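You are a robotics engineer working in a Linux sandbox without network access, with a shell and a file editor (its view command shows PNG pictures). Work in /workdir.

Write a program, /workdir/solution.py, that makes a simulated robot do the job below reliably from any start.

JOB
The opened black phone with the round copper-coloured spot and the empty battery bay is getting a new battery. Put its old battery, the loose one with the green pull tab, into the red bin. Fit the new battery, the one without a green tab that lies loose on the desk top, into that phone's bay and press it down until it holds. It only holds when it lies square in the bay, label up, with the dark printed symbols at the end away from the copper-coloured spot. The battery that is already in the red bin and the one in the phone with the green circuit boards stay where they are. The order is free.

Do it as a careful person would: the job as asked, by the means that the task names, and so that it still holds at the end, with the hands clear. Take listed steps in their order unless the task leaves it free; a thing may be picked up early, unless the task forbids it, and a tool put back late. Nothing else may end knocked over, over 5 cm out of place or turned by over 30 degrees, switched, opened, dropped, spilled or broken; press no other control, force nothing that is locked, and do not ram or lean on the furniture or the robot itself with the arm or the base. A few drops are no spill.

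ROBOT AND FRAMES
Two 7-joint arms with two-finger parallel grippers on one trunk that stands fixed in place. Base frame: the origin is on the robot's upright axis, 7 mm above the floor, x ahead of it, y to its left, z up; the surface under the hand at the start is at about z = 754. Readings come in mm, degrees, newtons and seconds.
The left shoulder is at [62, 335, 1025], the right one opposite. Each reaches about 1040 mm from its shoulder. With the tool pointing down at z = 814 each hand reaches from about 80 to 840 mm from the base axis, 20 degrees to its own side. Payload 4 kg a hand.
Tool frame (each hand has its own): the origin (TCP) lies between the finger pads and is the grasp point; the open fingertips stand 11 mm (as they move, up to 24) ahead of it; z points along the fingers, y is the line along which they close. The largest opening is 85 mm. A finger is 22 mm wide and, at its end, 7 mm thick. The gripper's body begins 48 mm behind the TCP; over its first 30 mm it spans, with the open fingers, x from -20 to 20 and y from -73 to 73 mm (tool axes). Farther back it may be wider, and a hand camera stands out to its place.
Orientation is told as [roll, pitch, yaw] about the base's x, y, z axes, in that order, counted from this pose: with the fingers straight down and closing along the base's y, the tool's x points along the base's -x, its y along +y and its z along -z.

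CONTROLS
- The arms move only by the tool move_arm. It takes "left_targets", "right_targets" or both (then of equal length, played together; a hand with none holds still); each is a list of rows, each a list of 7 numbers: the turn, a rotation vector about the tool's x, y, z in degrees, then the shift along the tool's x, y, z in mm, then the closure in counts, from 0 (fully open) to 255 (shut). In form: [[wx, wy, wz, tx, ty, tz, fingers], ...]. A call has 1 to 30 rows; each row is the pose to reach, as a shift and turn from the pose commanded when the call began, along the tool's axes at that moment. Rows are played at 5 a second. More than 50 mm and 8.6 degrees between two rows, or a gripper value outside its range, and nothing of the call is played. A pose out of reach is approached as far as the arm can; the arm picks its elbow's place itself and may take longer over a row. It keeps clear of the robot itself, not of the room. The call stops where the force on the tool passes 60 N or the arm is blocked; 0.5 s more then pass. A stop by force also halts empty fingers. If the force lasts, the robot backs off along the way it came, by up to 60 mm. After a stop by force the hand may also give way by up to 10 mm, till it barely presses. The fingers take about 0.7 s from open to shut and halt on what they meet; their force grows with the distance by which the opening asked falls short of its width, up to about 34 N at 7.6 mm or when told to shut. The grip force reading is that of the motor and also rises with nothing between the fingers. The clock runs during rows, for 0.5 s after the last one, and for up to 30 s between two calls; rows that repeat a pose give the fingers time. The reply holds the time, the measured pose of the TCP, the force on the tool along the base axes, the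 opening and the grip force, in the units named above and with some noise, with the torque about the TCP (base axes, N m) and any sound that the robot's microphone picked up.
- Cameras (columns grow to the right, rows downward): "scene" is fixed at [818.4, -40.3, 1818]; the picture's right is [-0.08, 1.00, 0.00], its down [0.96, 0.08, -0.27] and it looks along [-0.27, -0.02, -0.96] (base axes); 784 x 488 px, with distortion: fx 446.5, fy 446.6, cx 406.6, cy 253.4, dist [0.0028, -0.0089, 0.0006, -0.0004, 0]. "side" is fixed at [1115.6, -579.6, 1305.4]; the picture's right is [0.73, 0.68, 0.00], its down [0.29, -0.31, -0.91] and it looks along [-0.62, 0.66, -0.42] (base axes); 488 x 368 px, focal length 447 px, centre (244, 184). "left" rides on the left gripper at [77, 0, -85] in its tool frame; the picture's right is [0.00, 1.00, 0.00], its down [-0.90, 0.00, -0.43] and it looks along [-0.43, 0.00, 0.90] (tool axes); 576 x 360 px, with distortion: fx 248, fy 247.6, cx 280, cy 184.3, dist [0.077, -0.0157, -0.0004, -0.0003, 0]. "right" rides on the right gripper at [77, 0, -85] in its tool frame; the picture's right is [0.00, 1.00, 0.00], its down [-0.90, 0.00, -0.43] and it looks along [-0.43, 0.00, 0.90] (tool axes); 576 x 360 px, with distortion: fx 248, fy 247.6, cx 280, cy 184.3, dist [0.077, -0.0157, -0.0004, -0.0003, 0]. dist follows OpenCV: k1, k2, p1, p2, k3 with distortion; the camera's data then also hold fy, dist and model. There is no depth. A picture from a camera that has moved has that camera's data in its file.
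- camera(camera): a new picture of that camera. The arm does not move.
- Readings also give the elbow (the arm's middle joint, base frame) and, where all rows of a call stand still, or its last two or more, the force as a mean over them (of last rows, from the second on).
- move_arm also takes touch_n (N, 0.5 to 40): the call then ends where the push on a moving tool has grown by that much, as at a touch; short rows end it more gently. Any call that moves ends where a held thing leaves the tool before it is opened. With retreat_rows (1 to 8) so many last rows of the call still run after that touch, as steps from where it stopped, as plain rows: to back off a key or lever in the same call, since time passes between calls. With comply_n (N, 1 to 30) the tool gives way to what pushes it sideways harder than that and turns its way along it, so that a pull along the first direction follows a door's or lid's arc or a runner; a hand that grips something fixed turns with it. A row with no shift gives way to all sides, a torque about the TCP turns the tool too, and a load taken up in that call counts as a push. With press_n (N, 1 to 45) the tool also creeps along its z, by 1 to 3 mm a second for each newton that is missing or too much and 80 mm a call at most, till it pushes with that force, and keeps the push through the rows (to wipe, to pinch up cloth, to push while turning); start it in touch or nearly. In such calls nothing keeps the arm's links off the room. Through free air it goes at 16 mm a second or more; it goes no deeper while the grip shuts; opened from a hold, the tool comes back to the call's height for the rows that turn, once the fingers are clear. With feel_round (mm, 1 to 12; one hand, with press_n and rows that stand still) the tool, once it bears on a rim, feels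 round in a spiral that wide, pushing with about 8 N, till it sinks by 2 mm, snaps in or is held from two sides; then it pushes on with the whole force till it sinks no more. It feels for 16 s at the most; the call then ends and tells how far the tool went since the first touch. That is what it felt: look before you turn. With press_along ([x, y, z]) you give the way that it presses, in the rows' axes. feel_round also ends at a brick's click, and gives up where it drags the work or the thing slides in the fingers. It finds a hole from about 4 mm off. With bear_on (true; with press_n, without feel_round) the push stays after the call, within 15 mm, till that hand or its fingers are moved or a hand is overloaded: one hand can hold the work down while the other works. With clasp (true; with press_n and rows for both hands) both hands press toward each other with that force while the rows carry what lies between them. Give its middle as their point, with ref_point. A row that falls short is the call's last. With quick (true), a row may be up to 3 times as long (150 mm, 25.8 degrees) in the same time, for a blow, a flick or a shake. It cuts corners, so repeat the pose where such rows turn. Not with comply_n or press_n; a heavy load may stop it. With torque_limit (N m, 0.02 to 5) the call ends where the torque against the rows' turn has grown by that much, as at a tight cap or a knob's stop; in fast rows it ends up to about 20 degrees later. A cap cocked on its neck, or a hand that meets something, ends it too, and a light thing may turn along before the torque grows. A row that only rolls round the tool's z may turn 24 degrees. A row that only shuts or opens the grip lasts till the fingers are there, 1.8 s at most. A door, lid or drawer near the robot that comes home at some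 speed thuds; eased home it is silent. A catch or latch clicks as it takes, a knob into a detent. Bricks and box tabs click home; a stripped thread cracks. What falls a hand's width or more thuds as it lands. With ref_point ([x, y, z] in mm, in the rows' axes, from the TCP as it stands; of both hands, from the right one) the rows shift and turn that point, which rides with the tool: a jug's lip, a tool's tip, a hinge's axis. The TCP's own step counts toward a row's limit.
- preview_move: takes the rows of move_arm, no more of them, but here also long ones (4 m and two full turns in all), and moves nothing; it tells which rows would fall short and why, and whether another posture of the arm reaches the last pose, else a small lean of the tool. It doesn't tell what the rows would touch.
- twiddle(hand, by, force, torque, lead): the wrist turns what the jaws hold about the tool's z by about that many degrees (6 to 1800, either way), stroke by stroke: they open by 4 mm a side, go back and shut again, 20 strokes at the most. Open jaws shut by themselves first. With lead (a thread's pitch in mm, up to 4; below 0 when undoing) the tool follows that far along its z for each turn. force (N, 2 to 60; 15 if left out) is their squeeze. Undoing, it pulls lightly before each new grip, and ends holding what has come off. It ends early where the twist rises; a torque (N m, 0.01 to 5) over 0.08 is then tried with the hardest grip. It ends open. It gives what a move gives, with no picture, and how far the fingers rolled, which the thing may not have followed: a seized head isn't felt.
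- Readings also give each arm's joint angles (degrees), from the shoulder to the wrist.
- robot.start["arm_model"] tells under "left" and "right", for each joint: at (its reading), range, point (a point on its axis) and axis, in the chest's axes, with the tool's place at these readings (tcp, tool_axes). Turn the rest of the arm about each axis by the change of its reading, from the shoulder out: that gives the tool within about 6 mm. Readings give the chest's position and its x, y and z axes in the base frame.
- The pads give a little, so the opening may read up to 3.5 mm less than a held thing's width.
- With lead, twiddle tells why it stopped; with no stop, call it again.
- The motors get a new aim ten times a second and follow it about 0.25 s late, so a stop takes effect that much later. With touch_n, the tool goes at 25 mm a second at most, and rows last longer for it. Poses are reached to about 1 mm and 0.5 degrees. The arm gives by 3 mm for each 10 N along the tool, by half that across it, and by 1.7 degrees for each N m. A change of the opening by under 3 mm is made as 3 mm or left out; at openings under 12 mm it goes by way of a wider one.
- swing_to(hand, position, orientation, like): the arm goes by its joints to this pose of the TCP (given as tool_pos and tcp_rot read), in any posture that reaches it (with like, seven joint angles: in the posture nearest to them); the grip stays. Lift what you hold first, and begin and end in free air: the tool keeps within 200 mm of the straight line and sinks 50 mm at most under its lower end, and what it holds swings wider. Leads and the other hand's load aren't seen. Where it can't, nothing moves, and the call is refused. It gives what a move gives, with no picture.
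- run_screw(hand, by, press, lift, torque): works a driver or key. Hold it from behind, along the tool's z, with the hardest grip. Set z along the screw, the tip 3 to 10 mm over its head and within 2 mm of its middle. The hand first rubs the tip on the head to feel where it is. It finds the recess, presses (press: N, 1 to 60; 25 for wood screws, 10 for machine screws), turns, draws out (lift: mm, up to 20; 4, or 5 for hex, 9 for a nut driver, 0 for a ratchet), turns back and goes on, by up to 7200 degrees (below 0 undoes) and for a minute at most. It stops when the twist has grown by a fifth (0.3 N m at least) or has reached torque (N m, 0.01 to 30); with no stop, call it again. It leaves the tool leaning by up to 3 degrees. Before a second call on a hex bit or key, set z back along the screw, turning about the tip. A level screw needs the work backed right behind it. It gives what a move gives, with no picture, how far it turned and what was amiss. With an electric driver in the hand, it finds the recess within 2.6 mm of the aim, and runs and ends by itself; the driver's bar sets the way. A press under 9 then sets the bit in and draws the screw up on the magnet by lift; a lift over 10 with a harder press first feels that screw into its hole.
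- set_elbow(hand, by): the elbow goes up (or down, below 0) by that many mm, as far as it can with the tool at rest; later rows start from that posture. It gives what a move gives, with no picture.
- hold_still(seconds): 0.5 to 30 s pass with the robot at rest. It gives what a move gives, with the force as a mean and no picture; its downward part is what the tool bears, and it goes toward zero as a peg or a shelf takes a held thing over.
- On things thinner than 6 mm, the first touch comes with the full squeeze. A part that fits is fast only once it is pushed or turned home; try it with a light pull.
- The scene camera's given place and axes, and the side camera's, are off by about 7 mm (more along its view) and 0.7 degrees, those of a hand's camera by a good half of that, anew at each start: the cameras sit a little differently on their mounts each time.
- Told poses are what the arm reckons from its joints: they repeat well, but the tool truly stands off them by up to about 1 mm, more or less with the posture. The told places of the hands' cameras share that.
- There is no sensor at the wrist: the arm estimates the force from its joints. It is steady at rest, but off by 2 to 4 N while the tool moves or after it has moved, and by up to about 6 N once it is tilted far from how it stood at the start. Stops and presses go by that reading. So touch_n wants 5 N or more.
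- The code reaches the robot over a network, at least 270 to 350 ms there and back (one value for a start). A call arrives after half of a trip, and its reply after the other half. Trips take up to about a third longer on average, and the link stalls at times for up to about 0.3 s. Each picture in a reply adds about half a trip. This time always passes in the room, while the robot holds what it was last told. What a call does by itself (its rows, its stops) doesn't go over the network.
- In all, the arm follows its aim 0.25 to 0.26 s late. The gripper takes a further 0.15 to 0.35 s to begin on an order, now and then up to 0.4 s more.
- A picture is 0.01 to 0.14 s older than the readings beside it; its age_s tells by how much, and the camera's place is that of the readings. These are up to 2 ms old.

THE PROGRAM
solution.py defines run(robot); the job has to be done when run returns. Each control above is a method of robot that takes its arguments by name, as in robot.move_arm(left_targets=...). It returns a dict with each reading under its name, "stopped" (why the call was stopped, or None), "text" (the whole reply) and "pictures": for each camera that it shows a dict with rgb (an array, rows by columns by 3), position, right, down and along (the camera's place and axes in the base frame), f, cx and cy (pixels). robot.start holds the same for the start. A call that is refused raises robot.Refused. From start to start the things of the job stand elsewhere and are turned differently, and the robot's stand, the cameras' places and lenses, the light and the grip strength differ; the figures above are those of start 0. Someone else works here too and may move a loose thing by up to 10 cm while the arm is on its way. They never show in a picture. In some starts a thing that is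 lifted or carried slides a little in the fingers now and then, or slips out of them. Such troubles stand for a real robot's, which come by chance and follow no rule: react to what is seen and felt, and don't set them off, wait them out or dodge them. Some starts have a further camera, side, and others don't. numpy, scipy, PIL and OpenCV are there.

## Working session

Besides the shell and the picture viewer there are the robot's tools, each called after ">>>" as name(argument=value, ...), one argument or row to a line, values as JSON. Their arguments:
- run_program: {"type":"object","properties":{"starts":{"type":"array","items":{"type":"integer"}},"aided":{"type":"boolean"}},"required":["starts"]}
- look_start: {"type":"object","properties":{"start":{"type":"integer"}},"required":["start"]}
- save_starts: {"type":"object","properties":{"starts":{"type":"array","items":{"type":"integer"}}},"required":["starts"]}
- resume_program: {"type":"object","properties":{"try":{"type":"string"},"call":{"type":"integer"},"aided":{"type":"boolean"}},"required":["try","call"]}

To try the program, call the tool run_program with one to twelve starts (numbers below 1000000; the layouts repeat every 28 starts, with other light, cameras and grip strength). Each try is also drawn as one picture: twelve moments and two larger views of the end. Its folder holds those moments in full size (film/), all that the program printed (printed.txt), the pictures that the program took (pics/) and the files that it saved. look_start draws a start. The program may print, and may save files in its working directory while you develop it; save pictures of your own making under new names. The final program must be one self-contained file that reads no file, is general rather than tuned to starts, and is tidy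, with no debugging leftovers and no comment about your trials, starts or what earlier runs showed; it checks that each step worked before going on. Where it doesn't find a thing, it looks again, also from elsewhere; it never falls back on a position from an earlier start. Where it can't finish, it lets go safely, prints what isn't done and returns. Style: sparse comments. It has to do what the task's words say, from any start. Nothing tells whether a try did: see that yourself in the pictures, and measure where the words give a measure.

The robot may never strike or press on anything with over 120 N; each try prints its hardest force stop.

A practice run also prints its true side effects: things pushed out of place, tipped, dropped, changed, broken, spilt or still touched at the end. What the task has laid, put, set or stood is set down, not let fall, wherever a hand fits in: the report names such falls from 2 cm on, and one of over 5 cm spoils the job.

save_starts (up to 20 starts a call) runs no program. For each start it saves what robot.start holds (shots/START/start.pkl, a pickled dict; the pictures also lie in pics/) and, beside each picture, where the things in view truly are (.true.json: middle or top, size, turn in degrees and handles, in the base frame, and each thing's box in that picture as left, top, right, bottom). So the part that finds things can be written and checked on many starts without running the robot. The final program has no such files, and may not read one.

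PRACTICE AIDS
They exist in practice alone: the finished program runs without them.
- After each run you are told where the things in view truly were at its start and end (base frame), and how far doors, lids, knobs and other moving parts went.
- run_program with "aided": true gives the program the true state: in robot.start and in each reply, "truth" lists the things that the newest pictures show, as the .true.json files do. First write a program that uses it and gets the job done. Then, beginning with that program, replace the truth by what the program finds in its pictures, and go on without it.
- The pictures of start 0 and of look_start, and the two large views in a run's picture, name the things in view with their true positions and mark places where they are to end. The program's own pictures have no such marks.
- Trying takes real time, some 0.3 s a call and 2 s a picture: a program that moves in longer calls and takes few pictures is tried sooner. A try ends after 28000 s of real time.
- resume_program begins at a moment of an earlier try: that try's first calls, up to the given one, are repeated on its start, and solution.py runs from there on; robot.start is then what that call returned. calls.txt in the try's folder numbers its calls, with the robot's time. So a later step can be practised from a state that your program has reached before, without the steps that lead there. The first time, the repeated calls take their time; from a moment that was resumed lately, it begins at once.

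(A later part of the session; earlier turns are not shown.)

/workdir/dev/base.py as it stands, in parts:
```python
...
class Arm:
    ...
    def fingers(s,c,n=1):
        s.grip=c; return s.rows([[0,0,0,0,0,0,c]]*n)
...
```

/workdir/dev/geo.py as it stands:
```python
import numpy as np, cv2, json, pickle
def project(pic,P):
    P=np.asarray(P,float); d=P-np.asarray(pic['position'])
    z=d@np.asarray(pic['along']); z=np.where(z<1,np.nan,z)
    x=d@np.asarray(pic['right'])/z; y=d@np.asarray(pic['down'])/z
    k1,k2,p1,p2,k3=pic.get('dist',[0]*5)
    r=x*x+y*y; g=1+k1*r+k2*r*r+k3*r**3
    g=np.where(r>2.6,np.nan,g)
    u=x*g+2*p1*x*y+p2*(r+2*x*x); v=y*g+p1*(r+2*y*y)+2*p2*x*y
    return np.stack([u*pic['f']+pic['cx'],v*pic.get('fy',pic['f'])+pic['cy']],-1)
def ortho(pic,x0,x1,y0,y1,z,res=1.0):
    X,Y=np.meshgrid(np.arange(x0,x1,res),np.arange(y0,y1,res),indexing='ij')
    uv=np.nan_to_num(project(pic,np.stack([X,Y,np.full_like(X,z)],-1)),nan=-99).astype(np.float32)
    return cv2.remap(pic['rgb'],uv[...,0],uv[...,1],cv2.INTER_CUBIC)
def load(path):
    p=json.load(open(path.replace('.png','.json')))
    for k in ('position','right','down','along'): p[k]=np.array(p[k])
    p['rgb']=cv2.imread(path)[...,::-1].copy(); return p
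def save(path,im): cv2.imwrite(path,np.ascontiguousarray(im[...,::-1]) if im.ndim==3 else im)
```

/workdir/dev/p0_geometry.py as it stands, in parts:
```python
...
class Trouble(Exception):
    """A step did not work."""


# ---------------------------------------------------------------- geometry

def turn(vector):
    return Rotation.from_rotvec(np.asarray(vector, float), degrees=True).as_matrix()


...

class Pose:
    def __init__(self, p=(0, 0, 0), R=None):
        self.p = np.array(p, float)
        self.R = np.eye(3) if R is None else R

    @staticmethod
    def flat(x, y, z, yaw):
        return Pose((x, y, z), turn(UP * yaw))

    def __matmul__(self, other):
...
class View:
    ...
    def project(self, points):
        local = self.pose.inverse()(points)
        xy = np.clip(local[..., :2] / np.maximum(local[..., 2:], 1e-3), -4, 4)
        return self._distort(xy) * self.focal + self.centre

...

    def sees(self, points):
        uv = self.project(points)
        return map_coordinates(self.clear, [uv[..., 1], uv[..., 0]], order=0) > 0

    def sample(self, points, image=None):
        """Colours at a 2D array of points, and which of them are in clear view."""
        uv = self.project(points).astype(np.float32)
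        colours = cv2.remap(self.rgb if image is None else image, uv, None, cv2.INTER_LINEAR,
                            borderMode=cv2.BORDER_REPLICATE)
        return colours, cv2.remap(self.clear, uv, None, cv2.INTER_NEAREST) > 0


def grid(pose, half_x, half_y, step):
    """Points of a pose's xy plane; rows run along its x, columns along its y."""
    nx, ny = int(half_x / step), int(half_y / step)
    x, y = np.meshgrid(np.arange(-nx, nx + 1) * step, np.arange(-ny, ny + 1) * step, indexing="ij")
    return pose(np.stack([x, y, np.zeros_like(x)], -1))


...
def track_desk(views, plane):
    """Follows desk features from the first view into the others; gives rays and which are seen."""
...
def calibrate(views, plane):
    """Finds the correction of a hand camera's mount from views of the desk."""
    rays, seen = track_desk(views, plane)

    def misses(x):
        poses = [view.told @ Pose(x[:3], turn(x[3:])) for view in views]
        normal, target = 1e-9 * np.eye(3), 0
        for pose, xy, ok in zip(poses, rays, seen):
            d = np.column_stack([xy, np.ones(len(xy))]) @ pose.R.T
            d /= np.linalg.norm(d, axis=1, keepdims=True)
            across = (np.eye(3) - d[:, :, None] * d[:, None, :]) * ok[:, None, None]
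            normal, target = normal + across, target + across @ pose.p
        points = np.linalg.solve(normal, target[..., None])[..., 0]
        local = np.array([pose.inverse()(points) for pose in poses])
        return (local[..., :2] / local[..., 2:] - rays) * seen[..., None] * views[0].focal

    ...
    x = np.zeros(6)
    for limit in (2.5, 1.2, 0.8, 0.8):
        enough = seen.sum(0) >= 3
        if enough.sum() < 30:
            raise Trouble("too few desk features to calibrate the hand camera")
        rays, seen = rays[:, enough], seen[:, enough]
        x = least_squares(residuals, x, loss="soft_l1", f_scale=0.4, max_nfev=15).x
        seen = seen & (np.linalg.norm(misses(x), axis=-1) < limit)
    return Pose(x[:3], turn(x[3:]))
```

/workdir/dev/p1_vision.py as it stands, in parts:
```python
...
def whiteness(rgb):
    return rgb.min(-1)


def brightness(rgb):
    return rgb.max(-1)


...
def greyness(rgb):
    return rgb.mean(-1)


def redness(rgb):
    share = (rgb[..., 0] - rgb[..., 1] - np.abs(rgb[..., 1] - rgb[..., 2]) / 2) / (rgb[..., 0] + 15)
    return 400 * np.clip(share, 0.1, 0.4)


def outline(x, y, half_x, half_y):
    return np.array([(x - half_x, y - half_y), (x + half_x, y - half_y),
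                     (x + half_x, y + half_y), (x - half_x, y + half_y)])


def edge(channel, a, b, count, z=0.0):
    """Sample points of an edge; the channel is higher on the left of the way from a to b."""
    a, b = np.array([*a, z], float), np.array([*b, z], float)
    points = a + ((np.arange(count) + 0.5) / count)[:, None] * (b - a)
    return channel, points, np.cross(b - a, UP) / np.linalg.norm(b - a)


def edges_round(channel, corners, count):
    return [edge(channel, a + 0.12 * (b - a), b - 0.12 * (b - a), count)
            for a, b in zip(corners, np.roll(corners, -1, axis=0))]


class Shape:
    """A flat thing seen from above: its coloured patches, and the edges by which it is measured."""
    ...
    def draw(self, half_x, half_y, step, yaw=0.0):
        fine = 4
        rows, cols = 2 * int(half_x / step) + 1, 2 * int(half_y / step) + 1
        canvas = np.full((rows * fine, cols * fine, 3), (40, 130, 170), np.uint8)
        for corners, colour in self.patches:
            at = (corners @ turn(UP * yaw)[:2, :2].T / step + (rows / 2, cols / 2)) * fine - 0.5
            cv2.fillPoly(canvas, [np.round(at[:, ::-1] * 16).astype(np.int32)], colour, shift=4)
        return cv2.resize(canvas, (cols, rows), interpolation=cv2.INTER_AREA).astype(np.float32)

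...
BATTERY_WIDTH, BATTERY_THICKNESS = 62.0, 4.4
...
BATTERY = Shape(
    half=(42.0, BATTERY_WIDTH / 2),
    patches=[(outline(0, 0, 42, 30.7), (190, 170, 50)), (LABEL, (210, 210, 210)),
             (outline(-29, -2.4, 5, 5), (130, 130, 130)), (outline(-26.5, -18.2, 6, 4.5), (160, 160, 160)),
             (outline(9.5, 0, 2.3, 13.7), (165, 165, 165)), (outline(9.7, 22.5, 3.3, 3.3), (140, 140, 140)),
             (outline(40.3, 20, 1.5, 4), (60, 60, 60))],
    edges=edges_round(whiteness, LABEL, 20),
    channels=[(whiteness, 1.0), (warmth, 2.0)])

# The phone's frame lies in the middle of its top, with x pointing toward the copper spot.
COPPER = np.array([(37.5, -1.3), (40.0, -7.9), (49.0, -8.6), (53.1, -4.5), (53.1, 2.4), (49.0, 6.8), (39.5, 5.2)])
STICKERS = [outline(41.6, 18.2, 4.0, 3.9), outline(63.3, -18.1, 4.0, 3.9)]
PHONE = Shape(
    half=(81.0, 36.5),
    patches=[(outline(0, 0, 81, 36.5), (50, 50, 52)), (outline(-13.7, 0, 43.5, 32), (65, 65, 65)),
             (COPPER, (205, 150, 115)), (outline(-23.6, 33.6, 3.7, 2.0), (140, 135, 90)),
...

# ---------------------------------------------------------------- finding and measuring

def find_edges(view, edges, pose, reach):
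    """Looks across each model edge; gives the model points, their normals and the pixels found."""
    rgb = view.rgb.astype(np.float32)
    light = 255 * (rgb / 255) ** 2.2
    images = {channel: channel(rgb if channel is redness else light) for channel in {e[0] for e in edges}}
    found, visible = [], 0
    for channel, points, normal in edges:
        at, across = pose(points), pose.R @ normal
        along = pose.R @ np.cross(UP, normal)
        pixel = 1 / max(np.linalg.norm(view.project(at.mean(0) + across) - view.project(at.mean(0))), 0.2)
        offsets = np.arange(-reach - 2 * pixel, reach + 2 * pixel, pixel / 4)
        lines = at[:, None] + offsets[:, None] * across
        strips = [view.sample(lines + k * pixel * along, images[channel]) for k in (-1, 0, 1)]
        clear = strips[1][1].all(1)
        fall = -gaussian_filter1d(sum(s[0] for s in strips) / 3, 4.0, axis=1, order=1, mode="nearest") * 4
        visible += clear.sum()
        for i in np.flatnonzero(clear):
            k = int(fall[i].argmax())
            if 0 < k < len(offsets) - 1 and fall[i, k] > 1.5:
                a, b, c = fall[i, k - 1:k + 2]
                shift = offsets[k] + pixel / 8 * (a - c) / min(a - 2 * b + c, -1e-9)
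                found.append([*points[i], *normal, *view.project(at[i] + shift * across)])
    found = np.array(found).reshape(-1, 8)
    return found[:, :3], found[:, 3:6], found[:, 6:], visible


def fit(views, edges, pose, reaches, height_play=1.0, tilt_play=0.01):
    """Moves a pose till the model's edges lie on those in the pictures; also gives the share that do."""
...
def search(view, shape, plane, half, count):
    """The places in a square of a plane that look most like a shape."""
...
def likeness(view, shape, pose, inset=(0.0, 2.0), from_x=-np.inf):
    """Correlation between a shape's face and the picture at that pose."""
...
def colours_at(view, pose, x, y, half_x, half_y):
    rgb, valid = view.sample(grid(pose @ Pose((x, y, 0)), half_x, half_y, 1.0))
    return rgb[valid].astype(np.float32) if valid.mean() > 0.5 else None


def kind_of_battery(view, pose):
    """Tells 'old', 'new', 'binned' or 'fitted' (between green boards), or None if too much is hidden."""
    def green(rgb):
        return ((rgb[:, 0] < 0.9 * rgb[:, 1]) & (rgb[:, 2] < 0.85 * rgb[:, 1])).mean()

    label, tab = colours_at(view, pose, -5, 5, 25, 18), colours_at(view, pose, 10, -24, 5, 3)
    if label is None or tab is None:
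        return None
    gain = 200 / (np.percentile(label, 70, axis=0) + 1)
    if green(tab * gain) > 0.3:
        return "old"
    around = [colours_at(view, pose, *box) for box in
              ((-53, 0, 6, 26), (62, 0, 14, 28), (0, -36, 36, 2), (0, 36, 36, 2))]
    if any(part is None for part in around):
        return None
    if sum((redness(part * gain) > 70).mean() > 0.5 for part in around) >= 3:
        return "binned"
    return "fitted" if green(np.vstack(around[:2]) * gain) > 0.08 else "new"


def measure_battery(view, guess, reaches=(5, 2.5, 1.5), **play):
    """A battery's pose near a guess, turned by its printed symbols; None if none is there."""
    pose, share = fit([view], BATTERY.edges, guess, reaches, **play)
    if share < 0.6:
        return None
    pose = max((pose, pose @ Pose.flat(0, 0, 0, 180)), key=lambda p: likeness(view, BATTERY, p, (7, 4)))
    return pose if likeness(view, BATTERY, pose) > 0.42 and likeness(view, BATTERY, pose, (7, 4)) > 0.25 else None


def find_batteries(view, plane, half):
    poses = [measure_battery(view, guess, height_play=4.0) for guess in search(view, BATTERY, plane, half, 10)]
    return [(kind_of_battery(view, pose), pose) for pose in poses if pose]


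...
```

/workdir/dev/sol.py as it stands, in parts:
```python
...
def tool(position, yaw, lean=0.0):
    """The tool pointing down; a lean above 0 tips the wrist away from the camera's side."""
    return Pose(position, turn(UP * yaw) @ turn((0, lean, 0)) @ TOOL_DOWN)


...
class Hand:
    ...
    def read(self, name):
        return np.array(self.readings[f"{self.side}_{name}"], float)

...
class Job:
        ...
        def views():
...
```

View /tmp/m.png

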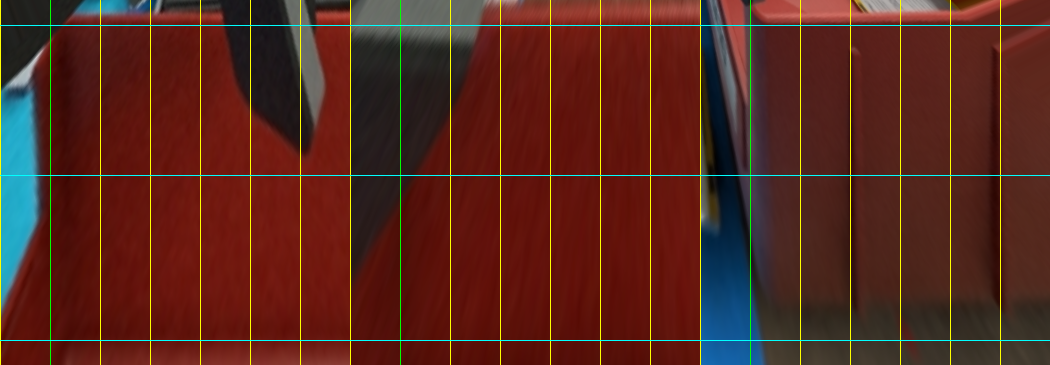

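```bash
cd /workdir/dev; mkdir -p old; cp p*.py old/ 2>/dev/null; python3 - <<'E'
import re
def sub(f,a,b,n=1):
    s=open(f).read(); assert s.count(a)>=1,(f,a); open(f,'w').write(s.replace(a,b) if n==0 else s.replace(a,b,n))
f='p0_geometry.py'
sub(f,'''    def sees(self, points):
        uv = self.project(points)
        return map_coordinates(self.clear, [uv[..., 1], uv[..., 0]], order=0) > 0

''','')
sub(f,'''    """A step did not work."""
''','''    """A step did not work."""


class Slip(Trouble):
    """A battery has left the fingers."""
''')
sub(f,'''class Pose:
''','''def level_unit(vector):
    return np.multiply(vector, (1, 1, 0)) / (np.hypot(*vector[:2]) + 1e-9)


def apart(a, b):
    """The level distance between two poses."""
    return float(np.hypot(*(a.p - b.p)[:2]))


class Pose:
''')
sub(f,'''    """Finds the correction of a hand camera's mount from views of the desk."""
    rays, seen = track_desk(views, plane)

    def misses(x):
        poses''','''    """Finds the correction of a hand camera's mount, and the desk's height, from views of the desk."""
    rays, seen = track_desk(views, plane)

    def triangulate(x):
        poses''')
sub(f,'''        points = np.linalg.solve(normal, target[..., None])[..., 0]
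        local''','''        return poses, np.linalg.solve(normal, target[..., None])[..., 0]

    def misses(x):
        poses, points = triangulate(x)
        local''')
sub(f,'''    return Pose(x[:3], turn(x[3:]))

''','''    heights = triangulate(x)[1][seen.sum(0) >= 3, 2]
    return Pose(x[:3], turn(x[3:])), float(np.percentile(heights[np.abs(heights - np.median(heights)) < 15], 15))

''')
f='p1_vision.py'
sub(f,'''def outline(''','''def colour(rgb):
    return 60 * np.log(rgb + 30)


def contrast(rgb):
    slopes = np.concatenate(np.gradient(colour(rgb), axis=(0, 1)), -1)
    return np.tanh(np.linalg.norm(slopes, axis=-1) / 12)


def outline(''')
sub(f,'''    channels=[(whiteness, 1.0), (warmth, 2.0)])
''','''    channels=[(whiteness, 1.0), (warmth, 2.0)])
BATTERY_BACK = Shape(
    half=BATTERY.half,
    patches=[(outline(0, 0, *BATTERY.half), (150, 150, 150))],
    edges=edges_round(colour, outline(0, 0, *BATTERY.half), 20),
    channels=[(contrast, 1.0), (coolness, 0.004)])
BATTERY_CORNERS = np.array([(*xy, z) for xy in outline(0, 0, *BATTERY.half) for z in (0, -BATTERY_THICKNESS)])
''')
sub(f,'''    light = 255 * (rgb / 255) ** 2.2
    images = {channel: channel(rgb if channel is redness else light)''','''    light = 255 * (rgb / 255) ** 2.2
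    images = {channel: channel(rgb if channel in (redness, colour) else light)''')
sub(f,'''        visible += clear.sum()
''','''        if channel is colour:
            fall = np.linalg.norm(fall, axis=-1)
        visible += clear.sum()
''')
sub(f,'''        for corners, colour in self.patches:''','''        for corners, paint in self.patches:''')
sub(f,'''np.int32)], colour, shift=4)''','''np.int32)], paint, shift=4)''')
sub(f,'''colours_at(view, pose, 10, -24, 5, 3)''','''colours_at(view, pose, 8, -24, 9, 4)''')
sub(f,'''green(tab * gain) > 0.3''','''green(tab * gain) > 0.12''')
sub(f,'''def find_batteries(view, plane, half):
    poses = [measure_battery(view, guess, height_play=4.0) for guess in search(view, BATTERY, plane, half, 10)]
    return [(kind_of_battery(view, pose), pose) for pose in poses if pose]
''','''def measure_back(view, guess, reaches=(5, 2.5, 1.5), **play):
    """The same for a battery that lies label down and shows its plain grey back."""
    pose, share = fit([view], BATTERY_BACK.edges, guess, reaches, **play)
    rgb, valid = view.sample(grid(pose, 32, 25, 1.5))
    if share < 0.65 or valid.mean() < 0.6:
        return None
    rgb = cv2.GaussianBlur(rgb.astype(np.float32), (0, 0), 1.0)
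    plain = np.percentile(contrast(rgb)[valid], 85) < 0.25
    grey = np.median((whiteness(rgb) + 10)[valid] / (brightness(rgb) + 10)[valid]) > 0.7
    return pose if plain and grey else None


def find_batteries(view, plane, half):
    poses = [measure_battery(view, guess, **ANY_LIE) for guess in search(view, BATTERY, plane, half, 10)]
    return [(kind_of_battery(view, pose), pose) for pose in poses if pose]


def find_backs(view, plane, half):
    poses = [measure_back(view, guess, **ANY_LIE) for guess in search(view, BATTERY_BACK, plane, half, 6)]
    return [pose for pose in poses if pose and -8 < pose.p[2] - plane.p[2] < 25]
''')
sub(f,'''# ---------------------------------------------------------------- finding and measuring

''','''# ---------------------------------------------------------------- finding and measuring

ANY_LIE = dict(reaches=(6, 4, 2.5, 1.5), height_play=4.0, tilt_play=2.5)


''')
E
cat p[0-2]_*.py > sol.py; cat t_det.py; cat > /tmp/t.py <<'E'
from dv import *
import re,time
for r in ['010_start1','010_start2','010_start3','010_start5','011_start7','011_start8','011_start9','011_start12','011_start14']:
    V=views(r); L=open(glob.glob(f'/workdir/runs/{r}')[0]+'/log.txt').read()
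    desk=float(re.search(r'TRUE green-tab battery \[.*?, .*?, (.*?)\]',L).group(1))-2.2
    o=[]
    for s,w in (('left',1),('right',-1)):
        vs=[v for v in V.values() if v.side==s][:6]
        o.append(calibrate(vs,Pose((510,40*w,760)))[1]-desk)
    print(r,np.array(o))
for r,ns in (('011_start8',[20]),('011_start10',[20]),('010_start2',[69,129,133,135,137]),('011_start14',[44,52,54,56]),('011_start12',[70,72,74])):
    V=views(r)
    for n in ns:
        n=min(V,key=lambda m:abs(m-n)); v=V[n]; print(r,n,find_batteries(v,Pose((*v.tool.p[:2],765)),150))
V=views('011_start9')
for n in V:
    if 40<n<72: print(n,find_backs(V[n],Pose((680,20,763)),150))
E
python3 -c "exec(open('/tmp/t.py').read())"
```

```text
from sol import *
import pickle,json,glob,time,sys
np.set_printoptions(suppress=True,precision=0,linewidth=200)
for s in range(int(sys.argv[1]),int(sys.argv[2])):
    d=pickle.load(open(f'../shots/{s}/start.pkl','rb'))
    T={t['name']:t for t in json.load(open(f'../shots/{s}/pics/000_scene.true.json'))['things']}
    tp=lambda n:Pose.flat(*T[n]['centre'],T[n]['yaw']+90)
    old,ph,bn=tp('green-tab battery'),tp('opened black phone'),tp('red battery bin')
    new=old@(Pose.flat(509,153,756,3).inverse()@Pose.flat(694,-158,756,93))
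    fitd=old@(Pose.flat(509,153,756,3).inverse()@Pose.flat(587,-57,756,64))
    e=lambda a,b:'--' if a is None else f'{np.linalg.norm((a.p-b.p)[:2]):.0f}/{wrap(a.yaw-b.yaw):.0f}'
    out=[]; t=time.time()
    for c in ('scene','right','left'):
        v=View(d['pictures'][c])
        if c!='scene': cv2.fillPoly(v.clear,[np.array([[0,315],[70,295],[150,220],[200,220],[200,280],[150,360],[0,360]]),np.array([[576,305],[490,290],[400,220],[350,220],[350,280],[400,360],[576,360]])],0)
        B=find_batteries(v,Pose((580,0,764)),350)
        ref=dict(old=old,new=new,fitted=fitd,binned=bn@Pose.flat(58,4,0,180))
        out.append(' '.join(f'{k[0]}{e(p,ref[k])}' if k else '?' for k,p in sorted(B,key=lambda b:str(b[0])))+' P'+e(find_phone(v,Pose((580,0,769)),350),ph)+' B'+e(find_bin(v,760),bn))
    print(s,' | '.join(out),round(time.time()-t,1))
010_start1 [5.44 4.98]
010_start2 [5.81 3.87]
010_start3 [3.84 4.46]
010_start5 [3.95 4.46]
011_start7 [6.69 4.36]
011_start8 [3.96 2.47]
011_start9 [3.92 3.15]
011_start12 [5.99 3.35]
011_start14 [4.75 5.61]
011_start8 20 [('old', <[502.51 182.27 769.69] yaw -0.34 tilt 1.0>)]
011_start10 20 [('old', <[512.97 172.65 767.52] yaw 3.89 tilt 0.4>)]
010_start2 69 [('fitted', <[612.67 -54.59 763.64] yaw 63.66 tilt 0.4>)]
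010_start2 129 [('new', <[ 694.92 -132.44  757.56] yaw 87.72 tilt 4.8>), ('fitted', <[613.41 -52.72 764.8 ] yaw 64.32 tilt 0.9>), ('old', <[692.3  -14.84 763.29] yaw 7.26 tilt 10.3>)]
010_start2 133 [('new', <[ 694.56 -132.67  757.59] yaw 87.67 tilt 3.7>), ('old', <[691.84 -14.51 762.51] yaw 6.71 tilt 9.7>), (None, <[613.48 -53.1  764.79] yaw 64.46 tilt 0.9>)]
010_start2 135 [('new', <[ 694.56 -132.27  757.48] yaw 87.67 tilt 4.5>), ('old', <[691.83 -14.63 763.88] yaw 7.14 tilt 10.2>)]
010_start2 137 [('new', <[ 694.53 -132.14  758.21] yaw 87.74 tilt 4.9>)]
011_start14 44 [('old', <[486.2  135.59 768.41] yaw 89.24 tilt 5.6>)]
011_start14 51 [('old', <[486.62 134.85 771.01] yaw 89.07 tilt 4.4>)]
011_start14 53 []
011_start14 57 [('old', <[486.69 134.86 771.59] yaw 89.13 tilt 2.4>)]
011_start12 69 [('old', <[587.87 145.07 766.12] yaw 1.66 tilt 1.6>)]
011_start12 71 [('old', <[587.69 144.93 766.84] yaw 1.65 tilt 2.9>)]
011_start12 73 [('old', <[588.1  145.36 766.74] yaw 1.56 tilt 3.3>)]
42 []
48 [<[644.32   9.34 767.56] yaw -10.44 tilt 3.9>, <[575.92 -38.45 762.93] yaw 65.75 tilt 0.3>]
50 [<[574.6 -38.1 763.2] yaw 66.32 tilt 1.3>]
52 [<[708.37  81.25 782.97] yaw -171.93 tilt 2.5>, <[573.48 -39.7  766.14] yaw 65.08 tilt 1.5>]
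54 []
56 []
58 [<[ 681.43 -132.61  758.79] yaw 94.60 tilt 1.3>]
60 [<[573.18 -37.06 765.8 ] yaw -113.86 tilt 1.8>]
62 []
64 []
67 []
69 []
71 []
```

```bash
cd /workdir/dev; cat > /tmp/t.py <<'E'
from dv import *
ims=[]
def dbg(v,shape,g,T):
    p,s=fit([v],shape.edges,g,**ANY_LIE)
    print('  g',g,'->',p,f'{s:.2f}',*[f'{likeness(v,BATTERY,q,*a):.2f}' for q in (p,p@Pose.flat(0,0,0,180)) for a in ((),((7,4),))])
    rgb, valid = v.sample(grid(p, 32, 25, 1.5)); rgb = cv2.GaussianBlur(rgb.astype(np.float32), (0, 0), 1.0)
    if shape is not BATTERY and valid.any(): print('     plain',np.percentile(contrast(rgb)[valid], 85), np.median((whiteness(rgb) + 10)[valid] / (brightness(rgb) + 10)[valid]))
    c=v.project(T.p); r=int(70*248/np.linalg.norm(v.pose.p-T.p)*1.1); k=150/r
    im=cv2.warpAffine(v.rgb[...,::-1],np.array([[k,0,150-k*c[0]],[0,k,150-k*c[1]]]),(300,300))
    f=lambda uv:tuple(np.round((uv-c)*k+150).astype(int))
    for uv in find_edges(v,shape.edges,p,3)[2]: cv2.circle(im,f(uv),1,(0,0,255),-1)
    for e in shape.edges: cv2.line(im,f(v.project(p(e[1][0]))),f(v.project(p(e[1][-1]))),(0,255,0),1)
    ims.append(im)
for r,n,T,shape in [('010_start2',69,Pose.flat(692,-16,766,7),BATTERY),('011_start14',53,Pose.flat(486,136,770,89),BATTERY),('011_start14',57,Pose.flat(486,136,770,89),BATTERY)]+[('011_start9',n,Pose.flat(647,10,771,-9),BATTERY_BACK) for n in (42,50,52,58,62)]:
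    v=views(r)[n]; G=search(v,shape,Pose((*(T.p[:2]+20),760)),150,10)
    k=min(range(len(G)),key=lambda i:apart(G[i],T)); print(r,n,'rank',k,'of',len(G))
    dbg(v,shape,G[k],T)
cv2.imwrite('/tmp/m.png',np.vstack([np.hstack(ims[i:i+4]) for i in range(0,8,4)]))
E
python3 -c "exec(open('/tmp/t.py').read())"
```

```text
010_start2 69 rank 1 of 9
  g <[689.5 -21.  760. ] yaw 8.00 tilt 0.0> -> <[687.64 -28.79 746.28] yaw 9.71 tilt 3.2> 0.75 0.54 0.19 0.36 0.01
011_start14 53 rank 0 of 5
  g <[483.5 121.  760. ] yaw 96.00 tilt 0.0> -> <[482.14 122.06 754.94] yaw 89.64 tilt 9.0> 0.65 0.38 0.21 0.33 0.02
011_start14 57 rank 0 of 8
  g <[486. 131. 760.] yaw 96.00 tilt 0.0> -> <[486.65 134.71 770.94] yaw 89.22 tilt 2.8> 1.00 0.79 0.58 0.48 -0.01
011_start9 42 rank 0 of 7
  g <[632.   12.5 760. ] yaw 0.00 tilt 0.0> -> <[635.46  11.46 768.54] yaw -7.33 tilt 5.1> 0.61 0.02 -0.02 0.05 0.04
     plain 0.15965576 0.9383314
011_start9 50 rank 0 of 1
  g <[577.  -37.5 760. ] yaw 64.00 tilt 0.0> -> <[574.75 -38.13 762.71] yaw 66.37 tilt 1.4> 0.94 0.68 0.63 0.38 0.06
     plain 0.21591093 0.8339343
011_start9 52 rank 0 of 6
  g <[647.    7.5 760. ] yaw -8.00 tilt 0.0> -> <[650.58   6.91 763.81] yaw -8.33 tilt 10.3> 1.00 0.29 0.01 0.33 0.01
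     plain 0.25140068 0.919083
011_start9 58 rank 1 of 3
  g <[642.  15. 760.] yaw 168.00 tilt 0.0> -> <[646.72  12.04 764.22] yaw 171.99 tilt 10.5> 1.00 0.39 0.08 0.36 0.06
     plain 0.2826541 0.91805184
011_start9 62 rank 0 of 10
  g <[644.5  10.  760. ] yaw -8.00 tilt 0.0> -> <[645.5   10.68 764.1 ] yaw -10.53 tilt 1.4> 0.74 0.31 0.02 0.28 0.11
     plain 0.3120431 0.92260426
```

View /tmp/m.png

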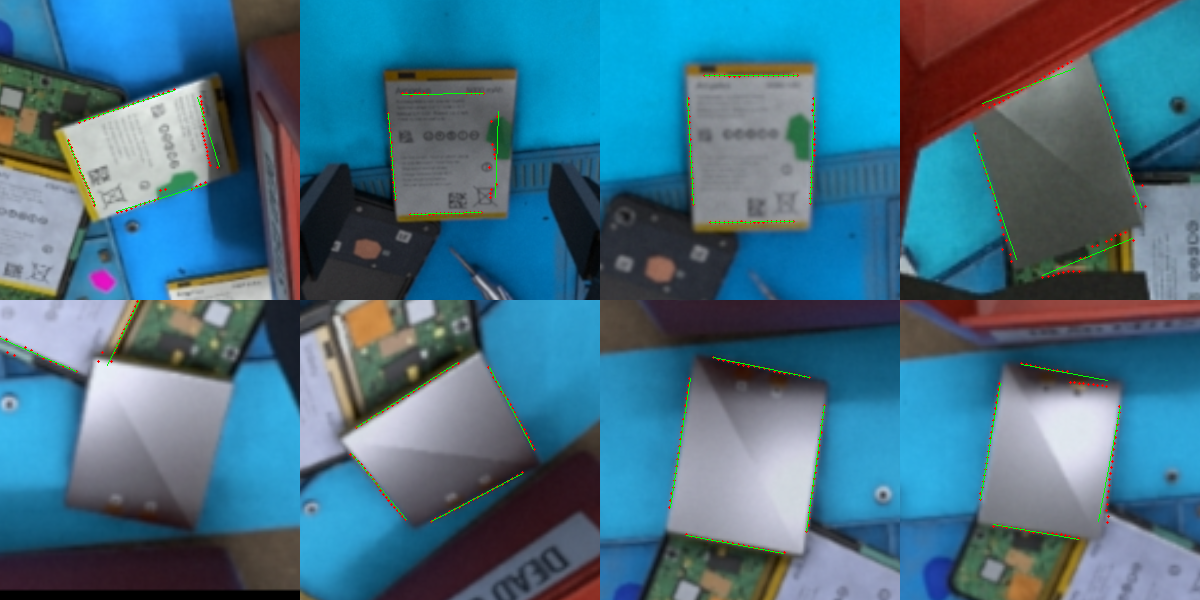

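```bash
cd /workdir/dev; cat > ed.py <<'E'
def sub(f,a,b,n=1):
    s=open(f).read(); assert s.count(a)>=1,(f,a); open(f,'w').write(s.replace(a,b) if n==0 else s.replace(a,b,n))
def between(f,a,b,new):
    s=open(f).read(); i=s.index(a); j=s.index(b,i) if b else len(s); open(f,'w').write(s[:i]+new+s[j:])
E
python3 - <<'E'
from ed import *
f='p1_vision.py'
between(f,'def contrast(','def outline(','''def contrast(rgb):
    slopes = np.concatenate(np.gradient(colour(rgb), axis=(0, 1)), -1)
    return cv2.GaussianBlur(np.tanh((slopes ** 2).sum(-1) / 150), (0, 0), 0.8)


''')
sub(f,'''def redness(''','''def paleness(rgb):
    return (whiteness(rgb) + 10) / (brightness(rgb) + 10)


def yellowness(rgb):
    return 200 * np.clip((rgb[..., :2].min(-1) - rgb[..., 2]) / (brightness(rgb) + 10), 0, 1)


def redness(''')
sub(f,'''channels=[(contrast, 1.0), (coolness, 0.004)])''','''channels=[(contrast, 1.0), (paleness, 1.0)])''')
sub(f,'''BATTERY_BACK = Shape(''','''SIDES_AND_TAPES = [BATTERY.edges[0], BATTERY.edges[2],
                   edge(yellowness, (37, 23), (37, -23), 20), edge(yellowness, (-37, -23), (-37, 23), 20)]
BATTERY_BACK = Shape(''')
sub(f,'channel in (redness, colour)','channel in (redness, yellowness, colour)')
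sub(f,'''    pose, share = fit([view], BATTERY.edges, guess, reaches, **play)
    if share < 0.6:
        return None
    pose = max((pose, pose @ Pose.flat(0, 0, 0, 180)), key=lambda p: likeness(view, BATTERY, p, (7, 4)))
    return pose if likeness(view, BATTERY, pose) > 0.42 and likeness(view, BATTERY, pose, (7, 4)) > 0.25 else None
''','''    for rough_edges in (SIDES_AND_TAPES, BATTERY.edges):
        pose = fit([view], rough_edges, guess, reaches[:-2], **play)[0]
        pose, share = fit([view], BATTERY.edges, pose, reaches[-2:], **play)
        if share > 0.6:
            pose = max((pose, pose @ Pose.flat(0, 0, 0, 180)), key=lambda p: likeness(view, BATTERY, p, (7, 4)))
            if likeness(view, BATTERY, pose) > 0.42 and likeness(view, BATTERY, pose, (7, 4)) > 0.25:
                return pose
    return None
''')
between(f,'''    rgb = cv2.GaussianBlur(rgb.astype(np.float32), (0, 0), 1.0)
    plain''','def find_batteries','''    rgb = rgb.astype(np.float32)
    shade = greyness(colour(rgb))
    marks = np.abs(cv2.GaussianBlur(shade, (0, 0), 0.8) - cv2.GaussianBlur(shade, (0, 0), 2))[valid]
    if DBG: print('   back',pose,round(share,2),np.percentile(marks,(75,90)),np.median(paleness(rgb)[valid]))
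    return pose if np.percentile(marks, 90) < 1.2 and np.median(paleness(rgb)[valid]) > 0.7 else None


''')
E
cat p[0-2]_*.py > sol.py; cat > /tmp/t.py <<'E'
from dv import *
import sol; sol.DBG=1
for r,ns in (('010_start2',[69,129,137]),('011_start14',[44,52,56]),('011_start12',[70,72,74])):
    V=views(r)
    for n in ns:
        n=min(V,key=lambda m:abs(m-n)); v=V[n]; print(r,n,find_batteries(v,Pose((*v.tool.p[:2],765)),150))
V=views('011_start14'); print(measure_battery(V[53],Pose.flat(486.6,134.8,771,89),**ANY_LIE))
V=views('011_start9')
for n in V:
    if 40<n<72: print(n);find_backs(V[n],Pose((680,20,766)),150)
E
python3 -c "exec(open('/tmp/t.py').read())"
```

```text
010_start2 69 [('old', <[692.14 -18.08 764.17] yaw 7.46 tilt 8.8>), ('fitted', <[612.57 -54.76 763.4 ] yaw 63.69 tilt 0.6>)]
010_start2 129 [('new', <[ 694.98 -132.43  757.45] yaw 87.80 tilt 5.5>), ('fitted', <[613.41 -52.76 764.86] yaw 64.29 tilt 0.8>), ('old', <[692.09 -16.12 764.87] yaw 7.77 tilt 11.4>)]
010_start2 137 [('new', <[ 694.57 -132.15  758.21] yaw 87.81 tilt 5.3>)]
011_start14 44 [('old', <[486.41 135.41 769.27] yaw 89.31 tilt 6.1>)]
011_start14 51 [('old', <[486.64 134.79 770.78] yaw 89.05 tilt 5.0>)]
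011_start14 57 [('old', <[486.72 134.84 771.34] yaw 89.09 tilt 3.5>)]
011_start12 69 [('old', <[587.66 144.92 767.16] yaw 1.59 tilt 2.9>)]
011_start12 71 [('old', <[587.63 145.01 766.98] yaw 1.52 tilt 3.6>)]
011_start12 73 [('old', <[588.07 145.42 766.78] yaw 1.47 tilt 3.7>)]
<[486.75 134.7  770.11] yaw 89.24 tilt 5.8>
42
   back <[ 763.89 -142.76  786.74] yaw 3.86 tilt 6.1> 0.71 [0.99 1.75] 0.72897196
48
   back <[643.47   9.16 768.78] yaw -10.40 tilt 4.1> 0.93 [0.62 1.19] 0.92268044
   back <[ 690.05 -122.25  766.19] yaw -176.05 tilt 0.6> 0.75 [1.63 4.37] 0.91780823
   back <[575.4  -38.47 764.11] yaw 65.56 tilt 0.9> 0.84 [0.77 1.4 ] 0.83928573
   back <[797.73   7.89 767.62] yaw -86.46 tilt 3.5> 0.68 [0.3  0.44] 0.31333333
50
   back <[646.58   9.79 762.96] yaw -9.97 tilt 4.1> 0.86 [0.52 1.17] 0.92156863
   back <[574.43 -38.07 763.73] yaw 66.25 tilt 1.4> 0.94 [0.9 1.6] 0.83404255
52
   back <[ 679.04 -133.89  763.84] yaw 94.13 tilt 2.0> 1.0 [1.21 1.97] 0.91542286
   back <[645.33   7.62 765.32] yaw -8.72 tilt 5.5> 0.89 [0.63 1.36] 0.91935486
   back <[707.2   81.   784.09] yaw 7.81 tilt 2.7> 0.66 [0.76 1.19] 0.7605634
   back <[573.23 -39.54 766.7 ] yaw 64.87 tilt 1.9> 0.86 [0.85 1.54] 0.84070796
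   back <[734.28  -1.91 765.82] yaw -178.98 tilt 2.7> 0.72 [4.94 6.82] 0.7125
54
   back <[647.03   8.19 762.9 ] yaw -8.26 tilt 10.5> 1.0 [0.52 1.62] 0.91925466
   back <[777.82 -39.38 768.57] yaw -86.87 tilt 0.8> 0.68 [0.31 0.52] 0.34126985
56
58
   back <[ 681.17 -132.44  759.42] yaw 94.66 tilt 1.5> 0.99 [0.99 1.72] 0.9223301
   back <[646.38  11.85 765.39] yaw -8.00 tilt 10.8> 1.0 [0.5  1.21] 0.91847825
   back <[684.9  171.83 761.88] yaw -135.69 tilt 1.9> 0.65 [6.25 9.27] 0.8554666
60
   back <[640.92  11.5  768.68] yaw -10.08 tilt 1.2> 0.77 [0.94 2.56] 0.9216138
   back <[573.04 -37.01 766.31] yaw 66.11 tilt 1.9> 0.93 [0.95 1.8 ] 0.826484
62
   back <[ 682.77 -137.73  761.83] yaw -85.06 tilt 7.1> 1.0 [1.28 2.16] 0.9128205
   back <[645.83  10.26 766.08] yaw -9.73 tilt 1.3> 0.86 [0.89 1.67] 0.9230769
   back <[668.13 -57.24 782.32] yaw -175.64 tilt 0.5> 0.81 [0.47 0.93] 0.25
64
   back <[ 684.22 -134.72  755.1 ] yaw 93.47 tilt 6.9> 1.0 [1.11 1.97] 0.9178744
   back <[646.58  13.67 763.98] yaw -10.95 tilt 8.3> 0.94 [0.68 1.2 ] 0.9197861
   back <[ 760.32 -140.39  789.54] yaw -87.32 tilt 4.3> 0.68 [0.6  0.88] 0.7755102
   back <[571.07 -36.16 764.46] yaw 67.18 tilt 5.9> 0.97 [1.2  2.39] 0.7902439
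67
   back <[636.28  12.01 766.36] yaw -8.63 tilt 0.6> 0.83 [1.7 9.1] 0.9488636
   back <[573.15 -37.21 766.88] yaw 65.91 tilt 2.6> 0.94 [1.04 1.96] 0.859375
   back <[ 656.97 -134.72  764.92] yaw -85.03 tilt 1.3> 0.67 [2.23 8.29] 0.93359375
69
   back <[ 682.68 -137.87  759.17] yaw -85.04 tilt 5.7> 1.0 [1.7  2.82] 0.93846154
   back <[645.83  10.37 763.72] yaw -8.35 tilt 1.2> 0.93 [0.86 1.81] 0.94382024
   back <[569.65 -40.54 763.44] yaw -115.51 tilt 7.5> 0.96 [1.4  2.67] 0.8101852
   back <[805.07 106.24 776.46] yaw -175.86 tilt 3.9> 0.78 [1.37 3.54] 0.7387387
71
   back <[647.19   6.17 764.18] yaw -7.58 tilt 8.6> 0.99 [0.8  1.81] 0.94859815
   back <[ 682.   -132.    764.28] yaw 95.26 tilt 6.5> 0.83 [1.54 2.72] 0.93822396
   back <[571.58 -39.07 765.37] yaw 65.61 tilt 0.8> 0.9 [1.57 2.84] 0.813278
   back <[763.51 -54.   765.09] yaw 4.21 tilt 1.7> 0.9 [0.73 1.68] 0.3809524
```

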